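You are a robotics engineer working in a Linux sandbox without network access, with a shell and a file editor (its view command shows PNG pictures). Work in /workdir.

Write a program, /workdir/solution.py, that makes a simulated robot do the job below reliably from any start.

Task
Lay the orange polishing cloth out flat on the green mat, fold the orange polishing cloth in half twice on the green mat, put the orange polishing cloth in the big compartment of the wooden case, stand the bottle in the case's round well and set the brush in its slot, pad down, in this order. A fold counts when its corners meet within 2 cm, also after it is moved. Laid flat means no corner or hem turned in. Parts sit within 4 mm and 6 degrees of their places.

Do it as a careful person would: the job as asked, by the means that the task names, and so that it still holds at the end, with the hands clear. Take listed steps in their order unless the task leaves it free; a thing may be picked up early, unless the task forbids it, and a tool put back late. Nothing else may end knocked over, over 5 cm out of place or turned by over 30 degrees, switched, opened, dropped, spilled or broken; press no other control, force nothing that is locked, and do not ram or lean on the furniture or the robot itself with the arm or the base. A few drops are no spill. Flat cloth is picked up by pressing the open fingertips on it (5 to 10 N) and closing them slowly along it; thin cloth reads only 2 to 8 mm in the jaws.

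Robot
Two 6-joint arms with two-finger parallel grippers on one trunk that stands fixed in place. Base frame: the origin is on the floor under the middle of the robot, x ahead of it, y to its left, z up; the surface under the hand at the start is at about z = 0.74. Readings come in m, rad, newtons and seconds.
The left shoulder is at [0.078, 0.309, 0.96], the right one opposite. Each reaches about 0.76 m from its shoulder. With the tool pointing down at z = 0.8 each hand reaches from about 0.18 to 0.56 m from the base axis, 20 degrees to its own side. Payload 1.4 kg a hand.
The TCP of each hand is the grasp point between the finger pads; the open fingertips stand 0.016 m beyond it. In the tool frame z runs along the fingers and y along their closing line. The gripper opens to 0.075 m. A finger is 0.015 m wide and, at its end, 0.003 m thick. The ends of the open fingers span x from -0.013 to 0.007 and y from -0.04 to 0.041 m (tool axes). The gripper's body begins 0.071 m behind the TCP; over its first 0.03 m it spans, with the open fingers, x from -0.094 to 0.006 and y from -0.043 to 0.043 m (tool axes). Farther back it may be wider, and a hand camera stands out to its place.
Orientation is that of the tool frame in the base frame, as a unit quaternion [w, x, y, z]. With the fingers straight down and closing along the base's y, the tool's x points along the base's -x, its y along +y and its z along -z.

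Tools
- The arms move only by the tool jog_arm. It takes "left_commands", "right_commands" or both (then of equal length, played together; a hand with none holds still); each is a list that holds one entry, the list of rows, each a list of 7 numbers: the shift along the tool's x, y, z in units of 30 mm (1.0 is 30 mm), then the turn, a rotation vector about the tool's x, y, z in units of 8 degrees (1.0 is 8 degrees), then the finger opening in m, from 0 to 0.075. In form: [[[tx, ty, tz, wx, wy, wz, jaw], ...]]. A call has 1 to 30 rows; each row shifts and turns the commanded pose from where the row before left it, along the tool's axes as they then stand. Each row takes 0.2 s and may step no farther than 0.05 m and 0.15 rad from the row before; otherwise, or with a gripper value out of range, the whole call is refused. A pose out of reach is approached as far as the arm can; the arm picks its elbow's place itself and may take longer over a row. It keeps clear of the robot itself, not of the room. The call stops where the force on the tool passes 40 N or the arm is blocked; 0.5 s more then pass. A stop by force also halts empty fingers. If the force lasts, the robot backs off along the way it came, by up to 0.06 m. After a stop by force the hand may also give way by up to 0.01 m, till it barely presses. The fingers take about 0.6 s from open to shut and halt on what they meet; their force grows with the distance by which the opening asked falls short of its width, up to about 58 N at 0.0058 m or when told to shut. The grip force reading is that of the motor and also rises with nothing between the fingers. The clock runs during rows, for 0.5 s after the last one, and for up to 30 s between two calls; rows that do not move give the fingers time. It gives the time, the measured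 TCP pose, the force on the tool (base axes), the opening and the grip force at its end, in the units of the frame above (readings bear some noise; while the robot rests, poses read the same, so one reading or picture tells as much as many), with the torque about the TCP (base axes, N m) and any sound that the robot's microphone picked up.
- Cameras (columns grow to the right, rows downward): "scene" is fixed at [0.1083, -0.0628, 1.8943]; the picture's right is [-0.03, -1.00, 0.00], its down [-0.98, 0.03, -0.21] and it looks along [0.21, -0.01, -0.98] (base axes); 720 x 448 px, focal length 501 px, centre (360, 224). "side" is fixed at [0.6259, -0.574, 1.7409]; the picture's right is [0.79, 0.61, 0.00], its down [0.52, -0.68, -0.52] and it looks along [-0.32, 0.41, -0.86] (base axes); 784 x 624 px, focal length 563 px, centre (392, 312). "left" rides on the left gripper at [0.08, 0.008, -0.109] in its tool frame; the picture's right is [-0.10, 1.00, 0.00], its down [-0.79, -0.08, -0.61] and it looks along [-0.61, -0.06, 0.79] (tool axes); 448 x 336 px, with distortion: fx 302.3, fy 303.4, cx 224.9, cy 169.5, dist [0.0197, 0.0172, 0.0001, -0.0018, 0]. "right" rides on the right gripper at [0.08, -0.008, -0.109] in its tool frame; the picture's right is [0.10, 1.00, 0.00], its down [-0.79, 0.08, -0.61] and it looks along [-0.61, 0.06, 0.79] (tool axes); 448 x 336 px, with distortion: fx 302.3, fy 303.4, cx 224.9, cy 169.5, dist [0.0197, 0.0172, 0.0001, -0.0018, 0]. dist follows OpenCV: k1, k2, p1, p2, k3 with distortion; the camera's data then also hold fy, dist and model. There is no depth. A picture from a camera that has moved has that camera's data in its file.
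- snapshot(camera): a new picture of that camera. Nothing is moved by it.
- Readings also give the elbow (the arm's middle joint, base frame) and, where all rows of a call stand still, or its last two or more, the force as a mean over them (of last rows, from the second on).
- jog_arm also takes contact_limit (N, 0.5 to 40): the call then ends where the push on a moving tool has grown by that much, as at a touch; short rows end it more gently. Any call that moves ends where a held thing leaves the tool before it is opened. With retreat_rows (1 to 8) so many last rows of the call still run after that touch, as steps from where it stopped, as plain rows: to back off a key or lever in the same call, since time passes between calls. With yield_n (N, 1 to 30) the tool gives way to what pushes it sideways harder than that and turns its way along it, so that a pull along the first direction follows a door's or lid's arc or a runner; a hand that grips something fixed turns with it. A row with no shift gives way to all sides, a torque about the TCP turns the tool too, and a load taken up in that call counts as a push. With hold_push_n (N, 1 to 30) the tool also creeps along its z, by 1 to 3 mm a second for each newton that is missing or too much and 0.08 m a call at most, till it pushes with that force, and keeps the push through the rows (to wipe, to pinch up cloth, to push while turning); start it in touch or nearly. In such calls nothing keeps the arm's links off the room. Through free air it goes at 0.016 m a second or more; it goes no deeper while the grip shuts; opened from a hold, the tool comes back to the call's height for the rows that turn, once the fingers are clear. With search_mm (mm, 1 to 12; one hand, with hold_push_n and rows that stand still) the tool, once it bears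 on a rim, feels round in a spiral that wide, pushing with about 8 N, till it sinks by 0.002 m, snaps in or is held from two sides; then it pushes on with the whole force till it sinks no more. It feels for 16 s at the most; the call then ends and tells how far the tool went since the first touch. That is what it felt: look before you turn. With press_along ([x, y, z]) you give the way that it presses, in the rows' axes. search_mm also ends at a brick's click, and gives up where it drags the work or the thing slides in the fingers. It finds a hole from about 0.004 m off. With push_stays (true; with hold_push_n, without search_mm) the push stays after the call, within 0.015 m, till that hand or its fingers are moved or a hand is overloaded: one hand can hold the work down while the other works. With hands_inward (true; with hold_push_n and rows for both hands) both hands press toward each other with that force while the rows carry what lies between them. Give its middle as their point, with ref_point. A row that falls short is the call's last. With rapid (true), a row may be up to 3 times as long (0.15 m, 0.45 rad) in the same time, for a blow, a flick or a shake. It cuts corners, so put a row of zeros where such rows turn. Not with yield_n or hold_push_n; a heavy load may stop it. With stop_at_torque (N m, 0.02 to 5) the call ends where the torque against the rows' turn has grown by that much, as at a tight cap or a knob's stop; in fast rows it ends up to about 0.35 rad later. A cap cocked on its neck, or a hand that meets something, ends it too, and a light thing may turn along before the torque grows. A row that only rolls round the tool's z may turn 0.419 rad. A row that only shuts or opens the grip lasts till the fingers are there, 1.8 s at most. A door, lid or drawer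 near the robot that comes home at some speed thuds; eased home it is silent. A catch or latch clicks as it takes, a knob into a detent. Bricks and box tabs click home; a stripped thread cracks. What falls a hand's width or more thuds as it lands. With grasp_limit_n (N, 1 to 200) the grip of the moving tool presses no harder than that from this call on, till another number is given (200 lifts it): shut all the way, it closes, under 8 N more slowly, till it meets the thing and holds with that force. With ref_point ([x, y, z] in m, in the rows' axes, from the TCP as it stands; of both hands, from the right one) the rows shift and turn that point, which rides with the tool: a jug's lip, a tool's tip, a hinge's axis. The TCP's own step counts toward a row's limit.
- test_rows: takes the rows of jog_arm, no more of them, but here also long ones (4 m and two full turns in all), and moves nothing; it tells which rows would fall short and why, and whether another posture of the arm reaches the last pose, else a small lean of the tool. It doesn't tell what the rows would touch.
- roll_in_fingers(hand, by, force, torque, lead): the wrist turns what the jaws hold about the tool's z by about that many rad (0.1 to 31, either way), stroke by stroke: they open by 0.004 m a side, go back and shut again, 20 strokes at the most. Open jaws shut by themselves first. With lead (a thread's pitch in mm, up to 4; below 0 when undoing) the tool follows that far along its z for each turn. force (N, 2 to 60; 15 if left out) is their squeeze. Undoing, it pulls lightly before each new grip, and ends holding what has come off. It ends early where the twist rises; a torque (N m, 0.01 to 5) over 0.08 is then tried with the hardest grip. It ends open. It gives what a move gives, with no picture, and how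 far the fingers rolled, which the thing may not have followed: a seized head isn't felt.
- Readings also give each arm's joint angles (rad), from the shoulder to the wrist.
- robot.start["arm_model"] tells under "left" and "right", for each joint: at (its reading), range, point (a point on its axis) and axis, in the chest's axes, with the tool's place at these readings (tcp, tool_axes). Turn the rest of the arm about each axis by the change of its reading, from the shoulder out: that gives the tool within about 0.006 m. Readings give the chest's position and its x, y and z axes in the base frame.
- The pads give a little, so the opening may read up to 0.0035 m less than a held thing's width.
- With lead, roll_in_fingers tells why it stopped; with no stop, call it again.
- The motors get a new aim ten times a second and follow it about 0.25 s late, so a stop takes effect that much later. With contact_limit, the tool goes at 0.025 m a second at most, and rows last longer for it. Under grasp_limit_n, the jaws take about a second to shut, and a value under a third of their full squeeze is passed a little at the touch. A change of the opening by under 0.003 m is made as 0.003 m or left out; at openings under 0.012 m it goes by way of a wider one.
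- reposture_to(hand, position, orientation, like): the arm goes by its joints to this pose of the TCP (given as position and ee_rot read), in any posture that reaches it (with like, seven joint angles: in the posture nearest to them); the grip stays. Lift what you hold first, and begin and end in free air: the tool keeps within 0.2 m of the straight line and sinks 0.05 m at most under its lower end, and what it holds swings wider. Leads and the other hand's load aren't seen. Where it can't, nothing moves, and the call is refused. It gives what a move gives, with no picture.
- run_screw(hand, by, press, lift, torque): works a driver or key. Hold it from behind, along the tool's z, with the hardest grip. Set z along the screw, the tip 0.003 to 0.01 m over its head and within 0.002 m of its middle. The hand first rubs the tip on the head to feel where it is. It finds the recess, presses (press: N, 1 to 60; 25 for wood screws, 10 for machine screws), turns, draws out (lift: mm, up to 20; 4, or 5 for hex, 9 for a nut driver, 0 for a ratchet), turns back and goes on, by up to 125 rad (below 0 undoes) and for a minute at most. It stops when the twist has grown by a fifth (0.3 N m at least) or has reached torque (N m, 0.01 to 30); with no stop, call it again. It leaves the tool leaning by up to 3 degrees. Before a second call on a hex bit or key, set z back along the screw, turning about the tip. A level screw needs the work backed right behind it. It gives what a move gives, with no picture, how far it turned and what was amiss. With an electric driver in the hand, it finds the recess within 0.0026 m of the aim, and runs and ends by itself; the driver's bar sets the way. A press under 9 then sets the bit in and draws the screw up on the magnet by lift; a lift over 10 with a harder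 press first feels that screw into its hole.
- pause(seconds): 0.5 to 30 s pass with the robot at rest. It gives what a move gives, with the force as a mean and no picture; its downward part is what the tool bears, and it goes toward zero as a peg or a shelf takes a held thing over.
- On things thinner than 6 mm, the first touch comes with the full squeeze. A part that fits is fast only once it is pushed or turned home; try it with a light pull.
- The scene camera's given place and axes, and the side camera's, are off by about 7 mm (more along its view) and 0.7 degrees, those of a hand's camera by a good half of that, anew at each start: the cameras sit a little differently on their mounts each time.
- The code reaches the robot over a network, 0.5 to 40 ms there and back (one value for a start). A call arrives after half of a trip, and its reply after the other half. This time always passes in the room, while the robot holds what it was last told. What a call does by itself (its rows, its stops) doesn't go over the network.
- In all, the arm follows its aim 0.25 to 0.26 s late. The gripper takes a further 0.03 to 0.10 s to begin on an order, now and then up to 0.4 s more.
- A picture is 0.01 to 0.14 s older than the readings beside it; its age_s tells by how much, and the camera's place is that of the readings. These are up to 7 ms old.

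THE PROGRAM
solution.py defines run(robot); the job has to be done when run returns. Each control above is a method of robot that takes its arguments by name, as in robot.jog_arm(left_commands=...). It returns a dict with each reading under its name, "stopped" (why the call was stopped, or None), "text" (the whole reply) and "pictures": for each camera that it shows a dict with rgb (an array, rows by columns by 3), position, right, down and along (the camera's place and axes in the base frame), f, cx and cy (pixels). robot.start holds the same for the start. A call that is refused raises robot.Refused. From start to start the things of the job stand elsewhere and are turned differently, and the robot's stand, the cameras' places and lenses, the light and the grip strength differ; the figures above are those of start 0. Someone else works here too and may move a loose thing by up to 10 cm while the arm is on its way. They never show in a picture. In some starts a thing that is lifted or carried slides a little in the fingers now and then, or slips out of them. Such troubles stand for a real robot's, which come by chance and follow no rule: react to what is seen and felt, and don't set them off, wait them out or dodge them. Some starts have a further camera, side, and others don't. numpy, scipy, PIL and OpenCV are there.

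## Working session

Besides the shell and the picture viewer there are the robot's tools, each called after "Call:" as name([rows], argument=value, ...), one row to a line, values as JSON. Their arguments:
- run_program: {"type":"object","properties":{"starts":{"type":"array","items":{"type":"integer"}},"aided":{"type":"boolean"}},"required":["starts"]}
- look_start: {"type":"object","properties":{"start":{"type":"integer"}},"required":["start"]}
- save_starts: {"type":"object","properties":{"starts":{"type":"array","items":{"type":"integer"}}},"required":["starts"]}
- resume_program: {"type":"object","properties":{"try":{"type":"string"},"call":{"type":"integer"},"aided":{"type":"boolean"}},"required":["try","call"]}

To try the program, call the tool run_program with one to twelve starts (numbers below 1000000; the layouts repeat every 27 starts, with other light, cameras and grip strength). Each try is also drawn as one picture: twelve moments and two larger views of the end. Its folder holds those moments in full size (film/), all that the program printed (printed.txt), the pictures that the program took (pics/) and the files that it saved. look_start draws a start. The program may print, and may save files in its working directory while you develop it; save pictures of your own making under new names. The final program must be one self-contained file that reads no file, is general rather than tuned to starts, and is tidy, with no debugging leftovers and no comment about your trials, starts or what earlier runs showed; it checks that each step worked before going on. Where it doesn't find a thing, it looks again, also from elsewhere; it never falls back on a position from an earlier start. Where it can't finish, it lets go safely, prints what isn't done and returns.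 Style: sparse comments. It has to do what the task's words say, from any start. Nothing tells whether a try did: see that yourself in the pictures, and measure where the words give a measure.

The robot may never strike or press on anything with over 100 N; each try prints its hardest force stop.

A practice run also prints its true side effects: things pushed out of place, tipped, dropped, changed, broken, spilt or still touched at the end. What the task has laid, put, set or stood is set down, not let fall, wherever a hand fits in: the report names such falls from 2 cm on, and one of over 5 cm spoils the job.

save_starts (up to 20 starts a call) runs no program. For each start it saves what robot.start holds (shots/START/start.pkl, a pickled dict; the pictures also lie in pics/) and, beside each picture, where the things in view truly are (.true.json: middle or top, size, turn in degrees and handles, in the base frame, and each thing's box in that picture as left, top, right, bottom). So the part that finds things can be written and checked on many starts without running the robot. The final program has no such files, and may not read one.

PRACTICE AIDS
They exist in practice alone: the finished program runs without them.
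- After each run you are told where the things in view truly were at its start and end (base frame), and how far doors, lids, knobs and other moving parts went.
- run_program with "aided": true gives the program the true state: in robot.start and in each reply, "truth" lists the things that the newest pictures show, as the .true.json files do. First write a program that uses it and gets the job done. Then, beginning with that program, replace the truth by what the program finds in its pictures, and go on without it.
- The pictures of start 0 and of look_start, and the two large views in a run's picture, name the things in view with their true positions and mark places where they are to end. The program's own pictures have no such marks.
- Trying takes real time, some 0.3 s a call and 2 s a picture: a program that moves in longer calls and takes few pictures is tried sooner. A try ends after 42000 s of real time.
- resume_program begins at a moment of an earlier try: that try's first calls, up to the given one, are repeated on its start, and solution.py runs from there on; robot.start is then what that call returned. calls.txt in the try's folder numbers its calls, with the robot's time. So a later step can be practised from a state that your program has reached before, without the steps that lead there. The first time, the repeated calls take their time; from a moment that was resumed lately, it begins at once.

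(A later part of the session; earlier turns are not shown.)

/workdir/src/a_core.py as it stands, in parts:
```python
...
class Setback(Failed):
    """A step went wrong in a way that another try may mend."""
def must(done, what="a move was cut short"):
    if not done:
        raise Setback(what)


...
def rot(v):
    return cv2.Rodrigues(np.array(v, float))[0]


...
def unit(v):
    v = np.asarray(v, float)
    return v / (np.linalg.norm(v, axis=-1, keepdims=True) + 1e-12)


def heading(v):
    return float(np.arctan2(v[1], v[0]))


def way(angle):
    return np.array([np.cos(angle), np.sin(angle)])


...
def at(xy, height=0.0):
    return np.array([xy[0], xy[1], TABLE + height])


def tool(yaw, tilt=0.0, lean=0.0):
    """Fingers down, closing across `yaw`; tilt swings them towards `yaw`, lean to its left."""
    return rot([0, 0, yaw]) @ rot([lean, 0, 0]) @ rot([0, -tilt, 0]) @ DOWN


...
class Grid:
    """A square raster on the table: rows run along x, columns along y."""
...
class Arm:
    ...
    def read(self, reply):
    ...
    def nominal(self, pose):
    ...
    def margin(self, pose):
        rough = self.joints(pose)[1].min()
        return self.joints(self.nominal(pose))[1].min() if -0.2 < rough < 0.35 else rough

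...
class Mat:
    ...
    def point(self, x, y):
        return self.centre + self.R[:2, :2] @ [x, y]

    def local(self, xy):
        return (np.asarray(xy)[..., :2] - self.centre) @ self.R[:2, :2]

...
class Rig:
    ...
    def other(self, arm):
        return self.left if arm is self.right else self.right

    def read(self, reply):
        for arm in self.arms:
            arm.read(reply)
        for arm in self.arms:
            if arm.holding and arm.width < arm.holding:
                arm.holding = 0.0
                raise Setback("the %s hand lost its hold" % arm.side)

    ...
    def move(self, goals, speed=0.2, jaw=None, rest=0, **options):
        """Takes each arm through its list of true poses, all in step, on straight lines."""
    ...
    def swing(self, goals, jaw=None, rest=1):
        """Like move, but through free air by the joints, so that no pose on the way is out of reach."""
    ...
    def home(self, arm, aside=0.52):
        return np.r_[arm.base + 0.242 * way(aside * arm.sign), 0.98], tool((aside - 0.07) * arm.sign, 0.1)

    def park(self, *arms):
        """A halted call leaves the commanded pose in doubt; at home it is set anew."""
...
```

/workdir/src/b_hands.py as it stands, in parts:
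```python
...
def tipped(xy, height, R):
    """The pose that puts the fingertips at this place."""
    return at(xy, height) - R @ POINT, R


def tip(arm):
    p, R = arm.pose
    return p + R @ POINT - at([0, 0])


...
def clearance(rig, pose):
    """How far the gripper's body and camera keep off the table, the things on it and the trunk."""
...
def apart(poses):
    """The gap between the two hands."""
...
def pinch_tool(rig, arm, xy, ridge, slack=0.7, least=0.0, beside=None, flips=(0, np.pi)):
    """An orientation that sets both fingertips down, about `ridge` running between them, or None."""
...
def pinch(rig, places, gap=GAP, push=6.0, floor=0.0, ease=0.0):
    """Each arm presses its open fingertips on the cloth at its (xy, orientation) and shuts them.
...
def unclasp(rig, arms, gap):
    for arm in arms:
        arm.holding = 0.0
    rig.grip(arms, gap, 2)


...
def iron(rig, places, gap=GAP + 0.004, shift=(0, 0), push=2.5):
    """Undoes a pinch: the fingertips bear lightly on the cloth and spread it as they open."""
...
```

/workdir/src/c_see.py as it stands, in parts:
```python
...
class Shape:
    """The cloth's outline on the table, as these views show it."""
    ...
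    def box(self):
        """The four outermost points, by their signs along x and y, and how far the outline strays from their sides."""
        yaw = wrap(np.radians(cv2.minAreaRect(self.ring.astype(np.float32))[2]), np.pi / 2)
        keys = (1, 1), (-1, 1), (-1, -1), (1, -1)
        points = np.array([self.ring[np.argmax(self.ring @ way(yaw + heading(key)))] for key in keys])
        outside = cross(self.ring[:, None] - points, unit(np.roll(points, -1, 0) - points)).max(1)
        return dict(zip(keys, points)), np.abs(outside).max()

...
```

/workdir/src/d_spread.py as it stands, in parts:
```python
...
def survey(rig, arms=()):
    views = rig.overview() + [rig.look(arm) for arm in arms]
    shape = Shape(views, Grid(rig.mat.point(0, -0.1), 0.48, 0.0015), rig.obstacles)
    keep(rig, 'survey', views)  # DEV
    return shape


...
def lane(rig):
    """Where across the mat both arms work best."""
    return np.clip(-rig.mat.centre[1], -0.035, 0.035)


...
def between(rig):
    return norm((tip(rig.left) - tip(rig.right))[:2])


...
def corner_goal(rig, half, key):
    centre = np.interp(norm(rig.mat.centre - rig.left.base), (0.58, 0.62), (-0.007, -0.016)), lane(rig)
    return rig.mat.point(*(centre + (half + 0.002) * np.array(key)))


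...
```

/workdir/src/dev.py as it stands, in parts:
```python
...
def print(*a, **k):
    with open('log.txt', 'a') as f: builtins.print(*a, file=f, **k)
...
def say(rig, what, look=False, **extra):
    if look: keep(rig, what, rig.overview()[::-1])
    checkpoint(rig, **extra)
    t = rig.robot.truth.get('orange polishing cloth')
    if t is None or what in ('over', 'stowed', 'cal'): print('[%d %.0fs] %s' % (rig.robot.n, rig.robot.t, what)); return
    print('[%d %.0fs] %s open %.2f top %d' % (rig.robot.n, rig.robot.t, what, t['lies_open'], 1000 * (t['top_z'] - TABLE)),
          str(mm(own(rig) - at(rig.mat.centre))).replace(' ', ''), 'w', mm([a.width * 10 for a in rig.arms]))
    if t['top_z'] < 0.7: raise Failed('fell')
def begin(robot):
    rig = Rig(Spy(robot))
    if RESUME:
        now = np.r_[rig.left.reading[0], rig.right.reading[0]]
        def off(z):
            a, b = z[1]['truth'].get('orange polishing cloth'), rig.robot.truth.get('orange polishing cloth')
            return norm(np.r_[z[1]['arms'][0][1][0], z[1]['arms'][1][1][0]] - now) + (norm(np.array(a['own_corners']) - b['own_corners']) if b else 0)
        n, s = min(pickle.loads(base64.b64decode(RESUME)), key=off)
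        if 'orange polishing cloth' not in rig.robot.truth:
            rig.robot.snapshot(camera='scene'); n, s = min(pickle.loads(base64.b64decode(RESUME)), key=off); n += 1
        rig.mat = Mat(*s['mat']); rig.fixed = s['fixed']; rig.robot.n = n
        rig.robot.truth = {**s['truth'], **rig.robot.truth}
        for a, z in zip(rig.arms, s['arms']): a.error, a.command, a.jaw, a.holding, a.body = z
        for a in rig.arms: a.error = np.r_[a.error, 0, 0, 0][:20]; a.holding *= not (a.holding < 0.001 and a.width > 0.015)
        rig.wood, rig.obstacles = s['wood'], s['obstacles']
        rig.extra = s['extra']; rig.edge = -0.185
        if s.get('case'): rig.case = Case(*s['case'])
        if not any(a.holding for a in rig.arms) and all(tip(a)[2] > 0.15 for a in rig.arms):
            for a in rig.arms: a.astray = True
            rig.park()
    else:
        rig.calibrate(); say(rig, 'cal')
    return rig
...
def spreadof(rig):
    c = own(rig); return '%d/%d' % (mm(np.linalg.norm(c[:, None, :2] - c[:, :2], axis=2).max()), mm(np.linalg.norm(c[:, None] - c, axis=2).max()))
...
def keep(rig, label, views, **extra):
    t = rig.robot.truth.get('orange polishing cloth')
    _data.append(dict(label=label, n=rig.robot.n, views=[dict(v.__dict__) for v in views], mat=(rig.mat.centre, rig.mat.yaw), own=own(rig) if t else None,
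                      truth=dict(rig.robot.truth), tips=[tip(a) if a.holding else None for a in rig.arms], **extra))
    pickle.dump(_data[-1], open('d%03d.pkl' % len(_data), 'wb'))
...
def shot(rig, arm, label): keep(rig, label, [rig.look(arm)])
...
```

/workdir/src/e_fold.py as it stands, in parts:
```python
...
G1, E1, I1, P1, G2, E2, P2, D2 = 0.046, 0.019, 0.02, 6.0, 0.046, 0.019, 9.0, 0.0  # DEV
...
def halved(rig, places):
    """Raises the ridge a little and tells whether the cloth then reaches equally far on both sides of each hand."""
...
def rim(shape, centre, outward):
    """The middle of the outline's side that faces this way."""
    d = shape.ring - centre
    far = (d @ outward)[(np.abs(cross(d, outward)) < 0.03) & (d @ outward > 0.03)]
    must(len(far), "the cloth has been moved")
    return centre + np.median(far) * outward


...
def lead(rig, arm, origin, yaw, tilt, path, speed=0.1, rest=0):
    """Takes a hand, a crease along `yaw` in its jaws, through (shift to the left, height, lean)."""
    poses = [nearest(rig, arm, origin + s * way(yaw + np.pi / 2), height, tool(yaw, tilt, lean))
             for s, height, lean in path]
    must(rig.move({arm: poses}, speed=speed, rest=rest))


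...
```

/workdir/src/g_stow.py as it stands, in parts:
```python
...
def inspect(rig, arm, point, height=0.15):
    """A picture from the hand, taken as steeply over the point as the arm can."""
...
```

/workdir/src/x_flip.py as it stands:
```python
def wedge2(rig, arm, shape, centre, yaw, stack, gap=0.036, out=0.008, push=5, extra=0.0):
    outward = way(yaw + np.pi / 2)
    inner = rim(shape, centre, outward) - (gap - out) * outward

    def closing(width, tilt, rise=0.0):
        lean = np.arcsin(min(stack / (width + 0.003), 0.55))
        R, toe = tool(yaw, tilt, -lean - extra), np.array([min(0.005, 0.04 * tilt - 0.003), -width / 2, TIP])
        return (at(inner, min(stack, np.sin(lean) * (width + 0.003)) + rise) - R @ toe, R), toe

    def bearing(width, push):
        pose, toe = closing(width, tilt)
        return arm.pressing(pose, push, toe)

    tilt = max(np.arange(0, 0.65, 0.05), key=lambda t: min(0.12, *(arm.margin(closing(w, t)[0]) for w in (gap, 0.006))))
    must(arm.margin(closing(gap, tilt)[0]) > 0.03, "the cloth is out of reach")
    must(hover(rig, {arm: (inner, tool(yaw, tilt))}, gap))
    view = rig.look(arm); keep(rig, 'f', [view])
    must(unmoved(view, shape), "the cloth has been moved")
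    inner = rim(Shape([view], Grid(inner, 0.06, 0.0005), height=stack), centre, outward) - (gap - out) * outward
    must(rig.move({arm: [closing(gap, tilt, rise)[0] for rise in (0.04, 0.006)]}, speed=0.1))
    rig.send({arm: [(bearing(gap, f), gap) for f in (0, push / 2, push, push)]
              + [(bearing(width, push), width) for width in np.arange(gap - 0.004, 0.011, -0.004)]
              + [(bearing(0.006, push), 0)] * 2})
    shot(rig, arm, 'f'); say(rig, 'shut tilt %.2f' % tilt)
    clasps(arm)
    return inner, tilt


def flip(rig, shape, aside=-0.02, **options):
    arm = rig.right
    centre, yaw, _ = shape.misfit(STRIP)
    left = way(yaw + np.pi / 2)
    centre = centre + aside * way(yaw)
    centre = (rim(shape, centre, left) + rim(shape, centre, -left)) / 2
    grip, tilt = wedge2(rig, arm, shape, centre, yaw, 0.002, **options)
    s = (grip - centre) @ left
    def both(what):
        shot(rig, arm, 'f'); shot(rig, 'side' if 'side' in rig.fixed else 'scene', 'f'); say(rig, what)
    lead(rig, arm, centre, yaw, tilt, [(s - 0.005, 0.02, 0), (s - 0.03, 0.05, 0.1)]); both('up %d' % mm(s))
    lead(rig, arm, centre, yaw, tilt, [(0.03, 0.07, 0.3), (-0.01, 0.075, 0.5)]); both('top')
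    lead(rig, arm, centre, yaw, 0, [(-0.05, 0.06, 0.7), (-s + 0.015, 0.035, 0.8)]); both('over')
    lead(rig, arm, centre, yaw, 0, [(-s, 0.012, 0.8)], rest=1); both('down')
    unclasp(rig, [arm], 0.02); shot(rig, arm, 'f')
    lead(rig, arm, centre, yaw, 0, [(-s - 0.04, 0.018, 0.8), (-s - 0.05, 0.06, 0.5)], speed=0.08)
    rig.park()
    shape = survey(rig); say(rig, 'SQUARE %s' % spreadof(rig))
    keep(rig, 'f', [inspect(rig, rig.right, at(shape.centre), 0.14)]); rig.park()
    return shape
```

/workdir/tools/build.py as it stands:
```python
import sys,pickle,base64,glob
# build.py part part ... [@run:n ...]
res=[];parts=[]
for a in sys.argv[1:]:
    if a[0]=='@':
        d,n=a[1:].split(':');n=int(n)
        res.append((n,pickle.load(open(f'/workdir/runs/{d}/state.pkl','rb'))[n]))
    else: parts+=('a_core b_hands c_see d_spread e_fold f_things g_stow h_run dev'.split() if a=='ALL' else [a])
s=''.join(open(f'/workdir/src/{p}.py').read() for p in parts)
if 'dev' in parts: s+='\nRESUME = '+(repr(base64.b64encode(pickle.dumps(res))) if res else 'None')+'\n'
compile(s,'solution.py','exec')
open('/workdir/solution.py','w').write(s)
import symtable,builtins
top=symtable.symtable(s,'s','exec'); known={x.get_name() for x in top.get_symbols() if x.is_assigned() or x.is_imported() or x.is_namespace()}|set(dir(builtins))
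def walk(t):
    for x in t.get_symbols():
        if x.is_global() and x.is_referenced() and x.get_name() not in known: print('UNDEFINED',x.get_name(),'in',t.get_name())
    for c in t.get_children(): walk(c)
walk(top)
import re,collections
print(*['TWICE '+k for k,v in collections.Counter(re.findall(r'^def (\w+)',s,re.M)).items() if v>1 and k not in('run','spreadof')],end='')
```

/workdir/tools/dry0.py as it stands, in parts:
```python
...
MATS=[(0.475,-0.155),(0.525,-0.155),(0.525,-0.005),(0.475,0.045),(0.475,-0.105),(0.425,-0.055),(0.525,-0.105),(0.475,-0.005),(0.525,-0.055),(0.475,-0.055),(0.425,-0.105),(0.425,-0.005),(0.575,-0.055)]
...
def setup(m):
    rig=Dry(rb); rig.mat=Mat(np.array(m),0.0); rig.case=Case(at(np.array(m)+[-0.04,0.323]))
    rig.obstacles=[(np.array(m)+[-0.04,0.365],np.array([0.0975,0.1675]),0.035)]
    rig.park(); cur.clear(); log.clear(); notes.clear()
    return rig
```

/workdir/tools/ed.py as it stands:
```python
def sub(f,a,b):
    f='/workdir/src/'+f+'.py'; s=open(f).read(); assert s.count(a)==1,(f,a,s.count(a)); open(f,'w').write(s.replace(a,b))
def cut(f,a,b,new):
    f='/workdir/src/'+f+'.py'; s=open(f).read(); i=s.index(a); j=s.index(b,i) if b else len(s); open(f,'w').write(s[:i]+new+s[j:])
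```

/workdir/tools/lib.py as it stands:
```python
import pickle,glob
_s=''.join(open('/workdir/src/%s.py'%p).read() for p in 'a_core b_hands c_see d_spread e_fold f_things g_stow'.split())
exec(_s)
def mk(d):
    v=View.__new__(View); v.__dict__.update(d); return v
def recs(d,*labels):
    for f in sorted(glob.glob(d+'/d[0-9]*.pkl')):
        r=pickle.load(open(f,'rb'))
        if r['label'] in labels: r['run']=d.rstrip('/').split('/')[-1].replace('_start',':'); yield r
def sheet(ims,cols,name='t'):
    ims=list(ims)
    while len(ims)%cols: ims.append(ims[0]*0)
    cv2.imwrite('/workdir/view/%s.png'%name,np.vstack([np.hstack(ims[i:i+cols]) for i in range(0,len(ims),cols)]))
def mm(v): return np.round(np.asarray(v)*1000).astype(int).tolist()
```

```bash
cd /workdir; cut -c1-160 runs/167*/log.txt; G=1 S=0.35 python3 tools/fp.py f,survey 5 360 '167*'
```

```text
   ! 153 left hand out of reach, approached as far as the arm can: row 3 (row 3: joint 4 at its end (1 is at the shoulder); short by 0.026 m and 0.087 rad)
   ! 153 right hand out of reach, approached as far as the arm can: row 3 (row 3: joint 4 at its end (1 is at the shoulder); short by 0.009 m and 0.035 rad)
[155 248s] strip open 0.50 top 15 [[-146,160,2],[-149,-92,9],[-145,-94,1],[-140,160,1]] w [0, 0]
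[160 257s] shut tilt 0.50 open 0.49 top 22 [[-151,127,2],[-148,-96,10],[-145,-97,1],[-145,128,1]] w [0, 0]
[163 259s] up 56 open 0.49 top 21 [[-156,125,2],[-148,-96,10],[-145,-97,1],[-150,126,1]] w [0, 0]
[166 260s] top open 0.49 top 21 [[-156,125,2],[-148,-96,10],[-145,-97,1],[-150,126,1]] w [0, 0]
[169 263s] over
[172 264s] down open 0.49 top 21 [[-156,125,2],[-148,-96,10],[-145,-97,1],[-150,126,1]] w [0, 0]
[180 271s] SQUARE 223/223 open 0.49 top 21 [[-156,125,2],[-148,-96,10],[-145,-97,1],[-150,126,1]] w [0, 200]
```

View /workdir/view/t.png

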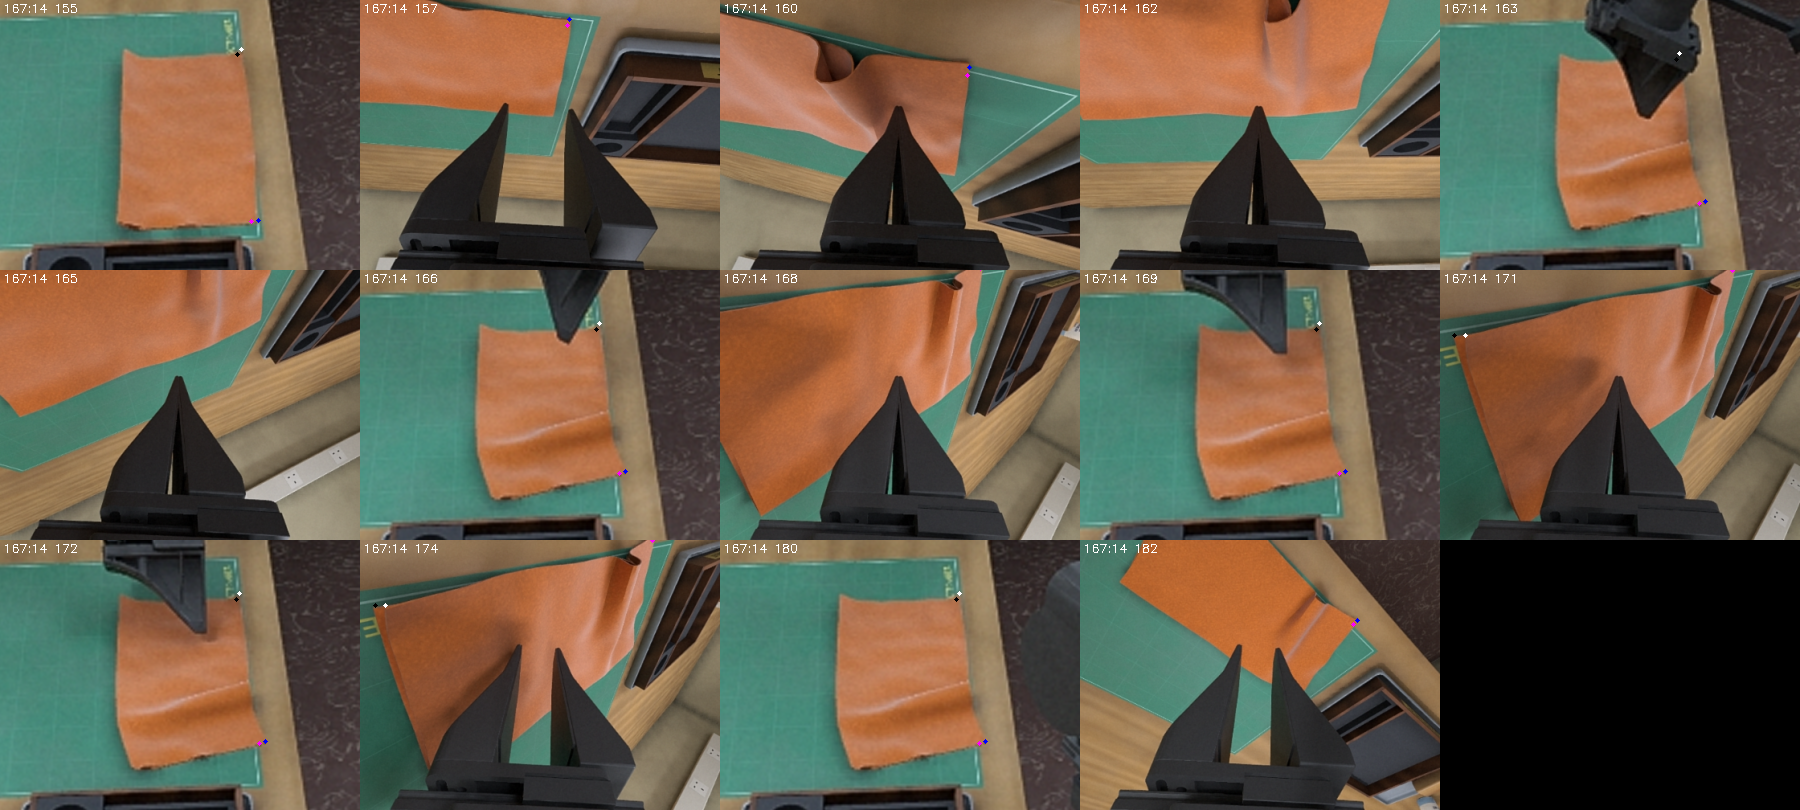

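```bash
cd /workdir && python3 - <<'E'
exec(open('tools/ed.py').read())
sub('x_flip', "    inner = rim(Shape([view], Grid(inner, 0.06, 0.0005), height=stack), centre, outward) - (gap - out) * outward\n", "")
sub('x_flip', "    s = (grip - centre) @ left\n", "    s = (grip - centre) @ left\n    must(arm.holding, 'missed')\n")
sub('dev', "        if not any(a.holding for a in rig.arms) and all(tip(a)[2] > 0.15 for a in rig.arms):\n            for a in rig.arms: a.astray = True\n", "        if not any(a.holding for a in rig.arms) and all(tip(a)[2] > 0.15 for a in rig.arms):\n            for a in rig.arms: a.astray = True; a.command = a.nominal(rig.home(a))\n")
E
sed -n '/    def jog/,/    def grip/p' src/a_core.py; python3 tools/build.py ALL x_flip exp74 @166_start14:152
```

```text
    def jog(self, steps, **options):
        """Plays the first steps in one call; returns how many are behind it, and why it ended early if it did."""
        rows, done, after = {arm: [] for arm in steps[0]}, 0, []
        while done < len(steps) and len(after) < 30:
            parts = 1
            for arm, ((p, R), _) in steps[done].items():
                p0, R0 = arm.command
                parts = max(parts, np.ceil(max(norm(p - p0) / 0.048, norm(rotvec(R0.T @ R)) / 0.145)))
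            for arm, (pose, arm.jaw) in steps[done].items():
                (p0, R0), (p, R) = arm.command, blend(arm.command, pose, 1 / parts)
                row = np.r_[R0.T @ (p - p0) / 0.03, np.degrees(rotvec(R0.T @ R)) / 8]
                rows[arm].append([*np.where(np.abs(row) < 1e-6, 0, row).tolist(), float(arm.jaw)])
                arm.command = p, R
            done += parts == 1
            after.append((done, {arm: arm.command for arm in rows}))
        reply = self.robot.jog_arm(**{arm.side + "_commands": [rows[arm]] for arm in rows}, **options)
        halt = reply["stopped"] or "".join(re.findall(r".*out of reach.*", reply["text"]))
        if halt:
            row = re.search(r"row (\d+)", halt)
            done, poses = after[min(int(row.group(1)), len(after)) - 1 if row else -1]
            for arm in rows:
                arm.read(reply)
                arm.command = arm.reading if reply["stopped"] or arm.side + " hand" in halt else poses[arm]
                arm.astray = True
        self.read(reply)
        return done, halt

    def send(self, plan, **options):
        """Plays lists of (nominal pose, jaw); returns whether all of it was carried out, or very nearly."""
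        steps = [{arm: own[min(i, len(own) - 1)] for arm, own in plan.items()}
                 for i in range(max(len(own) for own in plan.values()))]
        halts = 0
        while steps:
            done, halt = self.jog(steps, **options)
            if halt:
                halts += 1
                short = [float(metres) for metres in re.findall(r"short by ([\d.]+) m", halt)]
                if halts > 6 or "left the tool" not in halt and max(short, default=1) > 0.02:
                    return False
                done = done if short else max(done - 1, 0)
            steps = steps[done:]
        return True

    def move(self, goals, speed=0.2, jaw=None, rest=0, **options):
        """Takes each arm through its list of true poses, all in step, on straight lines."""
        goals = {arm: [poses] if isinstance(poses, tuple) else poses for arm, poses in goals.items()}
        plan = {arm: [] for arm in goals}
        last = {arm: arm.aim for arm in goals}
        for i in range(max(len(poses) for poses in goals.values())):
            ends = {arm: poses[min(i, len(poses) - 1)] for arm, poses in goals.items()}
            count = max(max(norm(ends[a][0] - last[a][0]) / (0.2 * min(speed, 0.21)),
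                            norm(rotvec(last[a][1].T @ ends[a][1])) / min(0.125, speed)) for a in goals)
            count = max(1, int(np.ceil(count)))
            for arm in goals:
                width = arm.jaw if jaw is None else jaw
                plan[arm] += [(arm.nominal(blend(last[arm], ends[arm], (k + 1) / count)), width)
                              for k in range(count)]
            last = ends
        for steps in plan.values():
            steps += steps[-1:] * rest
        return self.send(plan, **options)

    def swing(self, goals, jaw=None, rest=1):
        """Like move, but through free air by the joints, so that no pose on the way is out of reach."""
        spans = {arm: (arm.joints(arm.command)[0], arm.joints(arm.nominal(pose))[0]) for arm, pose in goals.items()}
        count = 1
        for arm, (q0, q1) in spans.items():
            poses = [arm.chain(q0 + (q1 - q0) * t)[0] for t in np.linspace(0, 1, 9)]
            for (p0, R0), (p1, R1) in zip(poses, poses[1:]):
                count = max(count, int(np.ceil(8 * max(norm(p1 - p0) / 0.045, norm(rotvec(R0.T @ R1)) / 0.14))))
        plan = {}
        for arm, (q0, q1) in spans.items():
            q1 = np.clip(q1, LOW + 0.02, HIGH - 0.02)
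            plan[arm] = [(arm.chain(q0 + (q1 - q0) * min(k + 1, count) / count)[0], arm.jaw if jaw is None else jaw)
                         for k in range(count + rest)]
        return self.send(plan)

    def grip(self, arms, jaw, rows=1, **options):
```

Call:
resume_program(try="166_start14", call=159, aided=true)

```text
start 14: the program ran to its end; ended at 277 s after 31 calls; force stops 0; side effects: none; picture: runs/168_start14/film.png
truly, at the start (base frame, m): orange polishing cloth middle [0.465, -0.309, 0.757], its own corners [[0.476, -0.193, 0.741], [0.47, -0.289, 0.741], [0.515, -0.383, 0.744], [0.474, -0.254, 0.773]], 24% lying open; green mat top [0.525, -0.055, 0.74], turned -90.0 degrees; big compartment of the wooden case top [0.485, 0.298, 0.75], turned -90.0 degrees; cleaner bottle middle [0.523, 0.543, 0.789], turned -73.0 degrees; record brush middle [0.449, 0.432, 0.76], turned -81.0 degrees; cleaning job tray middle [0.485, 0.31, 0.747], turned -90.0 degrees; wooden case middle [0.485, 0.268, 0.758], turned -90.0 degrees
truly, at the end (base frame, m): orange polishing cloth middle [0.429, -0.06, 0.747], its own corners [[0.382, -0.148, 0.741], [0.372, -0.124, 0.744], [0.383, -0.136, 0.741], [0.348, 0.006, 0.741]], 32% lying open; green mat top [0.525, -0.055, 0.74], turned -90.0 degrees; big compartment of the wooden case top [0.485, 0.298, 0.75], turned -90.0 degrees; cleaner bottle middle [0.523, 0.543, 0.789], turned -73.0 degrees; record brush middle [0.449, 0.432, 0.76], turned -81.0 degrees; cleaning job tray middle [0.485, 0.31, 0.747], turned -90.0 degrees; wooden case middle [0.485, 0.268, 0.758], turned -90.0 degrees; channel one fader middle [0.484, -0.698, 0.789], slid to 0.0 (shut 0.0, open 0.07);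 channel two fader middle [0.481, -0.728, 0.789], slid to 0.008 (shut 0.0, open 0.07); channel three fader middle [0.466, -0.755, 0.789], slid to 0.004 (shut 0.0, open 0.07); channel four fader middle [0.451, -0.781, 0.789], slid to 0.0 (shut 0.0, open 0.07)
truly, parts that move: channel one fader slides from 0 (shut) to 70 (open) mm: 0 at the start, 0 to 0 on the way, 0 at the end; channel two fader slides from 0 (shut) to 70 (open) mm: 8 at the start, 8 to 8 on the way, 8 at the end; channel three fader slides from 0 (shut) to 70 (open) mm: 4 at the start, 4 to 4 on the way, 4 at the end; channel four fader slides from 0 (shut) to 70 (open) mm: 0 at the start, 0 to 0 on the way, 0 at the end
```

```bash
cd /workdir; cut -c1-160 runs/168*/log.txt; G=1 S=0.35 python3 tools/fp.py f,survey 5 360 '168*'
```

```text
[157 249s] strip open 0.50 top 15 [[-146,160,2],[-149,-92,9],[-145,-94,1],[-140,160,1]] w [0, 0]
[162 258s] shut tilt 0.50 open 0.47 top 29 [[-146,142,13],[-151,-65,7],[-144,-78,1],[-137,153,1]] w [0, 19]
[165 260s] up 100 open 0.46 top 62 [[-150,96,40],[-151,-67,7],[-144,-79,1],[-146,155,1]] w [0, 19]
[168 262s] top open 0.37 top 85 [[-152,23,64],[-151,-67,7],[-144,-79,1],[-141,148,21]] w [0, 19]
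[171 264s] over
[174 265s] down open 0.31 top 34 [[-148,-85,13],[-151,-68,9],[-144,-80,1],[-177,60,1]] w [0, 19]
[180 271s] SQUARE 158/158 open 0.32 top 33 [[-144,-92,1],[-153,-68,4],[-143,-80,1],[-177,62,1]] w [0, 196]
```

View /workdir/view/t.png

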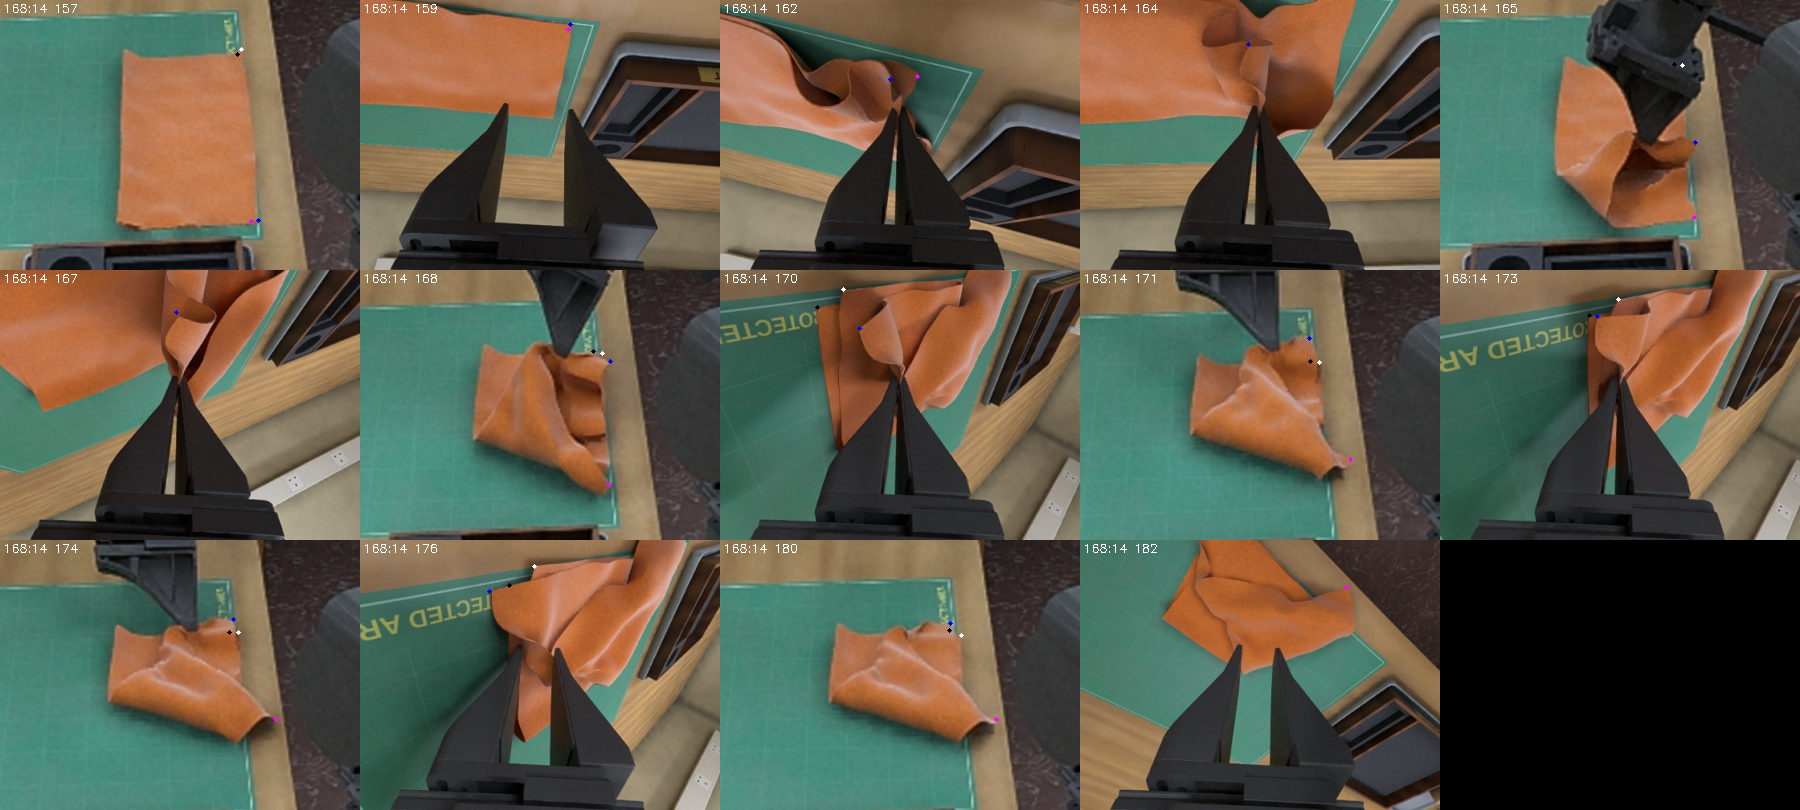

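```bash
cd /workdir && grep -B4 -m1 'tent' runs/166_start14/log.txt | cut -c1-120; sed -n '110,121p' runs/166_start14/calls.txt | tr '\n' ';'; cat > src/x_book.py <<'E'


QUARTER, LEAN, NEAR = 0.0625, 0.55, 0.016


def both(rig, what, cams=None):
    for cam in cams or ('scene', 'side'):
        if not isinstance(cam, str) or cam in rig.fixed: shot(rig, cam, 'f')
    say(rig, what + ' ' + spreadof(rig))


def book(rig, shape):
    mat, places = rig.mat, {}
    corners = shape.box()[0]
    hems = {side: (corners[1, side] + corners[-1, side]) / 2 for side in (1, -1)}
    centre, across = (hems[1] + hems[-1]) / 2, unit(hems[1] - hems[-1])
    yaw = heading(across) - np.pi / 2
    centre = (rim(shape, centre, across) + rim(shape, centre, -across)) / 2
    for arm in rig.arms:
        xy = centre + arm.sign * (QUARTER + 0.003) * across
        R = pinch_tool(rig, arm, xy, yaw - arm.sign * np.pi / 2, 0.1, 0.5, rig.home(rig.other(arm)), [0])
        must(R is not None, 'reach')
        places[arm] = xy, R
    print('apart', apart({a: tipped(xy, 0, R) for a, (xy, R) in places.items()}))
    must(rig.swing({a: tipped(xy + a.sign * 0.04 * across, 0.07, R) for a, (xy, R) in places.items()}, jaw=G1))
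    if not (pinch(rig, places, G1, P1, ease=E1) and halved(rig, places)):
        iron(rig, places)
        raise Setback("the pinch missed the middle")

    def go(*path, **options):
        must(rig.move({arm: [tipped(xy + arm.sign * half * way(course + np.pi / 2), height,
                                    rot([0, 0, course]) @ rot([-arm.sign * LEAN, 0, 0]) @ tool(arm.sign * (shut - np.pi / 2)))
                             for xy, height, course, half, shut in path] for arm in rig.arms}, **options))

    half = between(rig) / 2

    def along(x, *path, **options):
        go(*[(mat.point(x + s, lane(rig)), height, mat.yaw, half, 0) for s, height in path], **options)

    go((centre, 0.06, yaw, half, 0), (centre, 0.14, yaw, half, 0), speed=0.1)
    both(rig, 'hang')
    x = mat.local([0.42, 0])[0]
    x = np.clip(x, -0.07, 0.07)
    start = mat.point(x, -0.16 - mat.centre[1])
    go((start, 0.16, mat.yaw, half, 0))
    for angles in ((0.4, 0.8), (1.1, 1.4, 1.57)):
        go(*[(start, 0.16, mat.yaw, max(NEAR / 2, half * np.cos(a)), a) for a in angles], speed=0.12, rest=2)
        both(rig, 'close', ('side', rig.left))
    print('gap', between(rig))
    end = mat.point(x, 0.0 - mat.centre[1])
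    def lay(*path, **options):
        go(*[(start + t * (end - start), h, mat.yaw, NEAR / 2, 1.57) for t, h in path], **options)
    lay((0, 0.125), (0.3, 0.1), (0.55, 0.07), speed=0.1); both(rig, 'half', ('side', rig.left))
    lay((0.8, 0.035), (1, 0.016), speed=0.1, rest=1); both(rig, 'down', ('side', rig.right))
    left, right = rig.arms
    unclasp(rig, [left], 0.012)
    lead(rig, left, end, mat.yaw, 0, [(0.04, 0.022, -LEAN), (0.07, 0.07, -LEAN)], speed=0.08)
    rig.park(left)
    lead(rig, right, end, mat.yaw, 0, [(NEAR / 2, 0.018, -0.3)], speed=0.1, rest=1); both(rig, 'upper', ('side', rig.right))
    unclasp(rig, [right], 0.02)
    lead(rig, right, end, mat.yaw, 0, [(0.045, 0.02, -0.3), (0.055, 0.07, 0)], speed=0.08)
    rig.park()
    shape = survey(rig); say(rig, 'SQUARE %s' % spreadof(rig))
    keep(rig, 'f', [inspect(rig, rig.right, at(shape.centre), 0.14)]); rig.park()
    return shape
E
cat > src/exp75.py <<'E'
def main(robot):
    global LIMIT
    LIMIT = 900
    rig = begin(robot)
    shape = survey(rig); say(rig, 'flat')
    book(rig, shape)
E
```

```text
[110 162s]   stretch misfit 3 moves 12 open 1.00 top 10 [[-127,169,1],[-138,-80,8],[118,-93,1],[123,156,2]] w [0, 0]
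[117 175s]   stretch misfit 4 moves 10 open 1.00 top 9 [[-127,168,1],[-136,-84,7],[118,-93,1],[123,159,2]] w [0, 0]
   TOOL left -1.57 0.25
   TOOL right 1.57 0.25
  [127] tent l [105, 104] true [103, -104] [-13, -17] w 19
110 162.4 s snapshot;111 166.7 s jog_arm;112 168.0 s jog_arm;113 169.6 s jog_arm;114 170.7 s jog_arm;115 174.8 s jog_arm;116 174.8 s snapshot;117 174.8 s snapshot;118 178.7 s jog_arm;119 178.7 s snapshot;120 178.8 s snapshot;121 180.0 s jog_arm;
```

```bash
cd /workdir && python3 tools/build.py ALL x_book exp75 @166_start14:117
```

```text
(no output)
```

Call:
resume_program(try="166_start14", call=117, aided=true)

```text
start 14: the program ran to its end; ended at 177 s after 5 calls; force stops 0; side effects: none; picture: runs/169_start14/film.png
truly, at the start (base frame, m): orange polishing cloth middle [0.465, -0.309, 0.757], its own corners [[0.476, -0.193, 0.741], [0.47, -0.289, 0.741], [0.515, -0.383, 0.744], [0.474, -0.254, 0.773]], 24% lying open; green mat top [0.525, -0.055, 0.74], turned -90.0 degrees; big compartment of the wooden case top [0.485, 0.298, 0.75], turned -90.0 degrees; cleaner bottle middle [0.523, 0.543, 0.789], turned -73.0 degrees; record brush middle [0.449, 0.432, 0.76], turned -81.0 degrees; cleaning job tray middle [0.485, 0.31, 0.747], turned -90.0 degrees; wooden case middle [0.485, 0.268, 0.758], turned -90.0 degrees
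truly, at the end (base frame, m): orange polishing cloth middle [0.52, -0.016, 0.741], its own corners [[0.397, 0.112, 0.741], [0.39, -0.14, 0.747], [0.644, -0.147, 0.741], [0.647, 0.105, 0.742]], 100% lying open; green mat top [0.525, -0.055, 0.74], turned -90.0 degrees; big compartment of the wooden case top [0.485, 0.298, 0.75], turned -90.0 degrees; cleaner bottle middle [0.523, 0.543, 0.789], turned -73.0 degrees; record brush middle [0.449, 0.432, 0.76], turned -81.0 degrees; cleaning job tray middle [0.485, 0.31, 0.747], turned -90.0 degrees; wooden case middle [0.485, 0.268, 0.758], turned -90.0 degrees; channel one fader middle [0.484, -0.698, 0.789], slid to 0.0 (shut 0.0, open 0.07); channel two fader middle [0.481, -0.728, 0.789], slid to 0.008 (shut 0.0, open 0.07); channel three fader middle [0.466, -0.755, 0.789], slid to 0.004 (shut 0.0, open 0.07); channel four fader middle [0.451, -0.781, 0.789], slid to 0.0 (shut 0.0, open 0.07)
truly, parts that move: channel one fader slides from 0 (shut) to 70 (open) mm: 0 at the start, 0 to 0 on the way, 0 at the end; channel two fader slides from 0 (shut) to 70 (open) mm: 8 at the start, 8 to 8 on the way, 8 at the end; channel three fader slides from 0 (shut) to 70 (open) mm: 4 at the start, 4 to 4 on the way, 4 at the end; channel four fader slides from 0 (shut) to 70 (open) mm: 0 at the start, 0 to 0 on the way, 0 at the end; channel five fader slides from 0 (shut) to 70 (open) mm: 8 at the start, 8 to 8 on the way, 8 at the end; channel six fader slides from 0 (shut) to 70 (open) mm: 4 at the start, 4 to 4 on the way, 4 at the end; effect fader slides from 0 (shut) to 70 (open) mm: 0 at the start, 0 to 0 on the way, 0 at the end
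```

```bash
cd /workdir; cut -c1-200 runs/169*/log.txt; G=1 S=0.4 python3 tools/fp.py f,survey 5 360 '169*'
```

```text
[122 177s] flat open 1.00 top 9 [[-127,168,1],[-136,-84,7],[118,-93,1],[123,159,2]] w [0, 0]
EXC <run_path>.Setback: reach [('main', 2222)]
```

View /workdir/view/t.png

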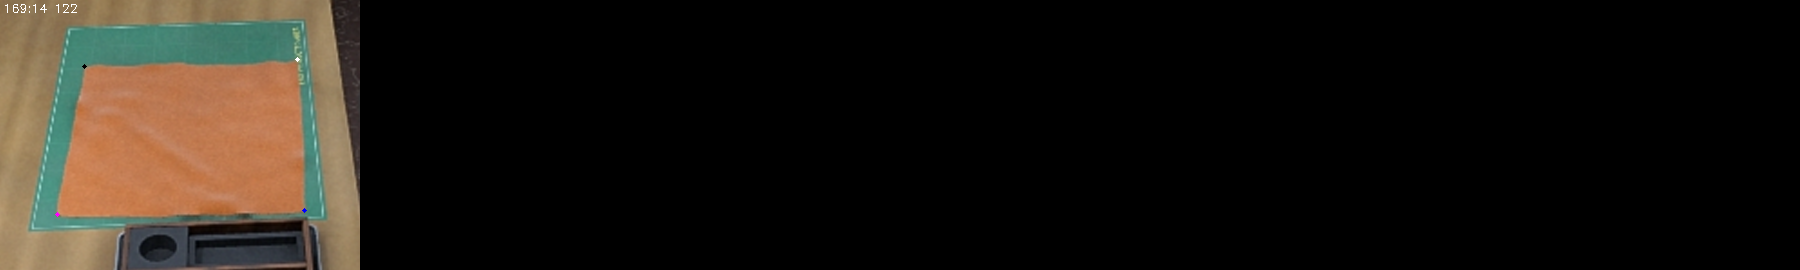

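```bash
cd /workdir && cat tools/dry3.py | cut -c1-220; grep -n "^LOW\|^HIGH" src/a_core.py; sed -n '/^def corner_goal/,/^def /p' src/d_spread.py; grep -n "obstacles *=" src/[a-h]_*.py
```

```text
exec(open('/workdir/tools/dry0.py').read())
exec(open('/workdir/src/exp73.py').read())
def halved(*a): return True
def checkpoint(*a): pass
for m in MATS:
    rig=setup(m); rig.edge=-0.185
    c=corner_goal(rig,-0.002,(0,0))
    try: fold_once(rig,Sh(c,0,FLAT))
    except Setback: say(rig,'OOR'); fold_once(rig,Sh(c-[0.022,0],0,FLAT))
    release(rig,rig.arms); say(rig,'rel')
    c=rig.mat.point(np.clip(0.48-m[0],-0.02,0.1)-0.06,lane(rig))
    smooth(rig,c,0); say(rig,'sm')
    builtins.print(m,' '.join('%s %.2f/%d%s'%(w.strip()[:2],min(a,b),1000*c,'' if d else '!') for w,a,b,c,d in log),notes)
153:LOW = np.array([-2.58, -1.53, 0.50, -1.535, 0.035, -2.059])
154:HIGH = np.array([2.58, 2.05, 3.05, 1.535, 3.106, 2.059])
def corner_goal(rig, half, key):
    centre = np.interp(norm(rig.mat.centre - rig.left.base), (0.58, 0.62), (-0.007, -0.016)), lane(rig)
    return rig.mat.point(*(centre + (half + 0.002) * np.array(key)))


def drag_corners(rig, corners, half, *keys):
src/a_core.py:481:        self.obstacles = []
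src/g_stow.py:31:            rig.obstacles = [(rig.case.point(TRAY_CENTRE), np.abs(rig.case.R[:2, :2]) @ TRAY_HALF, 0.035)]
```

```bash
cd /workdir && cat tools/dry0.py | cut -c1-200; cat > tools/k1.py <<'E'
exec(open('/workdir/tools/dry0.py').read())
P=builtins.print
for m in MATS:
    rig=setup(m); c=corner_goal(rig,-0.002,(0,0)); out=[]
    for t in (0.4,0.5,0.6,0.65):
        poses={a:tipped(c+[0,a.sign*0.0655],0,tool(-a.sign*np.pi/2,t)) for a in rig.arms}
        out.append('%.2f: '%t+' '.join('%.2f/%d'%(a.margin(p),1000*clearance(rig,p).min()) for a,p in poses.items())+' ap%d'%(1000*apart(poses)))
    P(m,' | '.join(out))
E
python3 tools/k1.py
```

```text
import sys,pickle,numpy as np,re
src=''.join(open(f'/workdir/src/{p}.py').read() for p in 'a_core b_hands c_see d_spread e_fold f_things g_stow'.split())
exec(src)
import builtins
notes=[]; V=1
def print(*a): notes.append(' '.join(map(str,a)).strip()) if 'offs' not in a[0] else 0
def all3(*a): pass
def shot(*a): pass
def mm(v): return np.round(np.asarray(v)*1000).astype(int).tolist()
last=[]
def keep(*a,**k): pass
def unmoved(*a): return True
def must(ok,what=''):
    if not ok: notes.append('MUST '+what)
start=pickle.load(open('/workdir/shots/0/start.pkl','rb'))
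class RB: pass
rb=RB(); rb.start=start
MATS=[(0.475,-0.155),(0.525,-0.155),(0.525,-0.005),(0.475,0.045),(0.475,-0.105),(0.425,-0.055),(0.525,-0.105),(0.475,-0.005),(0.525,-0.055),(0.475,-0.055),(0.425,-0.105),(0.425,-0.005),(0.575,-0.055)]
log=[]; cur=[]; full={}
def say(rig,what,*a,**k):
    if cur:
        c=np.array(cur); full[what]=c; log.append((what,c[:,0].min(),c[:,1].min(),c[:,2].min(),c[:,3].min())); cur.clear()
class Dry(Rig):
    def look(s,c): pass
    def send(s,plan,**o):
        for i in range(max(map(len,plan.values()))):
            for a,st in plan.items():
                a.command,a.jaw=st[min(i,len(st)-1)]; a.reading=a.command; a.width=max(a.jaw,0.002)
            cur.append([*(a.joints(a.command)[1].min() if a in plan else 9 for a in s.arms),apart({a:a.aim for a in s.arms}),min(clearance(s,raised(a.aim,0.006+max(0,-(a.aim[0]+a.aim[1]@POINT)[2]+TABL
        return True
class Sh:
    def __init__(s,c,yaw,size):
        s.c,s.yaw=np.array(c),yaw; last.append(s); h=np.array(size)/2
        t=np.linspace(-1,1,30); s.ring=s.c+np.vstack([np.c_[t*h[0],0*t+k*h[1]] for k in(1,-1)]+[np.c_[0*t+k*h[0],t*h[1]] for k in (1,-1)])@rot([0,0,yaw])[:2,:2].T
    def box(s): return {k:s.c+rot([0,0,s.yaw])[:2,:2]@(np.array(k)*0.125) for k in product((1,-1),repeat=2)},0
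    def misfit(s,size): return s.c,s.yaw,0.003
def setup(m):
    rig=Dry(rb); rig.mat=Mat(np.array(m),0.0); rig.case=Case(at(np.array(m)+[-0.04,0.323]))
    rig.obstacles=[(np.array(m)+[-0.04,0.365],np.array([0.0975,0.1675]),0.035)]
    rig.park(); cur.clear(); log.clear(); notes.clear()
    return rig
(0.475, -0.155) 0.40: 0.25/7 0.72/42 ap19 | 0.50: 0.38/-7 0.69/27 ap44 | 0.60: 0.49/-21 0.64/13 ap69 | 0.65: 0.54/-29 0.62/5 ap81
(0.525, -0.155) 0.40: -0.07/7 0.59/42 ap19 | 0.50: 0.05/-7 0.62/27 ap44 | 0.60: 0.17/-21 0.63/13 ap69 | 0.65: 0.22/-29 0.61/5 ap81
(0.525, -0.005) 0.40: 0.31/7 0.31/42 ap19 | 0.50: 0.39/-7 0.39/27 ap44 | 0.60: 0.46/-21 0.46/13 ap69 | 0.65: 0.49/-29 0.49/5 ap81
(0.475, 0.045) 0.40: 0.67/7 0.62/42 ap19 | 0.50: 0.74/2 0.70/27 ap44 | 0.60: 0.81/0 0.77/13 ap69 | 0.65: 0.83/-1 0.80/5 ap81
(0.475, -0.105) 0.40: 0.42/7 0.80/42 ap19 | 0.50: 0.52/-7 0.81/27 ap44 | 0.60: 0.61/-21 0.78/13 ap69 | 0.65: 0.66/-29 0.77/5 ap81
(0.425, -0.055) 0.40: 0.88/7 0.99/42 ap19 | 0.50: 0.96/-7 0.98/27 ap44 | 0.60: 1.01/-21 0.96/13 ap69 | 0.65: 0.97/-29 0.94/5 ap81
(0.525, -0.105) 0.40: 0.14/7 0.53/42 ap19 | 0.50: 0.24/-7 0.57/27 ap44 | 0.60: 0.33/-21 0.61/13 ap69 | 0.65: 0.38/-29 0.63/5 ap81
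(0.475, -0.005) 0.40: 0.65/7 0.65/42 ap19 | 0.50: 0.72/-7 0.72/27 ap44 | 0.60: 0.79/-21 0.79/13 ap69 | 0.65: 0.82/-29 0.82/5 ap81
(0.525, -0.055) 0.40: 0.26/7 0.37/42 ap19 | 0.50: 0.34/-7 0.44/27 ap44 | 0.60: 0.42/-21 0.50/13 ap69 | 0.65: 0.46/-29 0.53/5 ap81
(0.475, -0.055) 0.40: 0.59/7 0.70/42 ap19 | 0.50: 0.67/-7 0.76/27 ap44 | 0.60: 0.75/-21 0.82/13 ap69 | 0.65: 0.78/-29 0.85/5 ap81
(0.425, -0.105) 0.40: 0.71/7 0.89/42 ap19 | 0.50: 0.81/-7 0.85/27 ap44 | 0.60: 0.90/-21 0.82/13 ap69 | 0.65: 0.95/-29 0.80/5 ap81
(0.425, -0.005) 0.40: 0.94/7 0.94/42 ap19 | 0.50: 1.01/-7 1.01/27 ap44 | 0.60: 1.00/-21 1.00/13 ap69 | 0.65: 0.95/-29 0.95/5 ap81
(0.575, -0.055) 0.40: -0.05/7 0.06/42 ap19 | 0.50: 0.03/-7 0.13/27 ap44 | 0.60: 0.11/-21 0.19/13 ap69 | 0.65: 0.14/-29 0.21/5 ap81
```

```bash
cd /workdir && python3 - <<'E'
exec(open('tools/ed.py').read())
sub('x_book', "        R = pinch_tool(rig, arm, xy, yaw - arm.sign * np.pi / 2, 0.1, 0.5, rig.home(rig.other(arm)), [0])\n", "        R = tool(yaw - arm.sign * np.pi / 2, 0.5 - 0.06 * arm.sign)\n")
E
python3 tools/build.py ALL x_book exp75 @166_start14:117
```

```text
(no output)
```

Call:
resume_program(try="166_start14", call=117, aided=true)

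```text
start 14: the program ran to its end; ended at 201 s after 25 calls; force stops 0; side effects: care cloth is still touched; picture: runs/170_start14/film.png
truly, at the start (base frame, m): orange polishing cloth middle [0.465, -0.309, 0.757], its own corners [[0.476, -0.193, 0.741], [0.47, -0.289, 0.741], [0.515, -0.383, 0.744], [0.474, -0.254, 0.773]], 24% lying open; green mat top [0.525, -0.055, 0.74], turned -90.0 degrees; big compartment of the wooden case top [0.485, 0.298, 0.75], turned -90.0 degrees; cleaner bottle middle [0.523, 0.543, 0.789], turned -73.0 degrees; record brush middle [0.449, 0.432, 0.76], turned -81.0 degrees; cleaning job tray middle [0.485, 0.31, 0.747], turned -90.0 degrees; wooden case middle [0.485, 0.268, 0.758], turned -90.0 degrees
truly, at the end (base frame, m): orange polishing cloth middle [0.445, -0.161, 0.847], its own corners [[0.432, -0.054, 0.789], [0.418, -0.264, 0.791], [0.432, -0.272, 0.786], [0.437, -0.064, 0.784]], 13% lying open; green mat top [0.525, -0.055, 0.74], turned -90.0 degrees; big compartment of the wooden case top [0.485, 0.298, 0.75], turned -90.0 degrees; cleaner bottle middle [0.523, 0.543, 0.789], turned -73.0 degrees; record brush middle [0.449, 0.432, 0.76], turned -81.0 degrees; wooden case middle [0.485, 0.268, 0.758], turned -90.0 degrees; cleaning job tray middle [0.485, 0.31, 0.747], turned -90.0 degrees
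truly, parts that move: channel one fader slides from 0 (shut) to 70 (open) mm: 0 at the start, 0 to 0 on the way, 0 at the end; channel two fader slides from 0 (shut) to 70 (open) mm: 8 at the start, 8 to 8 on the way, 8 at the end; channel three fader slides from 0 (shut) to 70 (open) mm: 4 at the start, 4 to 4 on the way, 4 at the end; channel four fader slides from 0 (shut) to 70 (open) mm: 0 at the start, 0 to 0 on the way, 0 at the end
```

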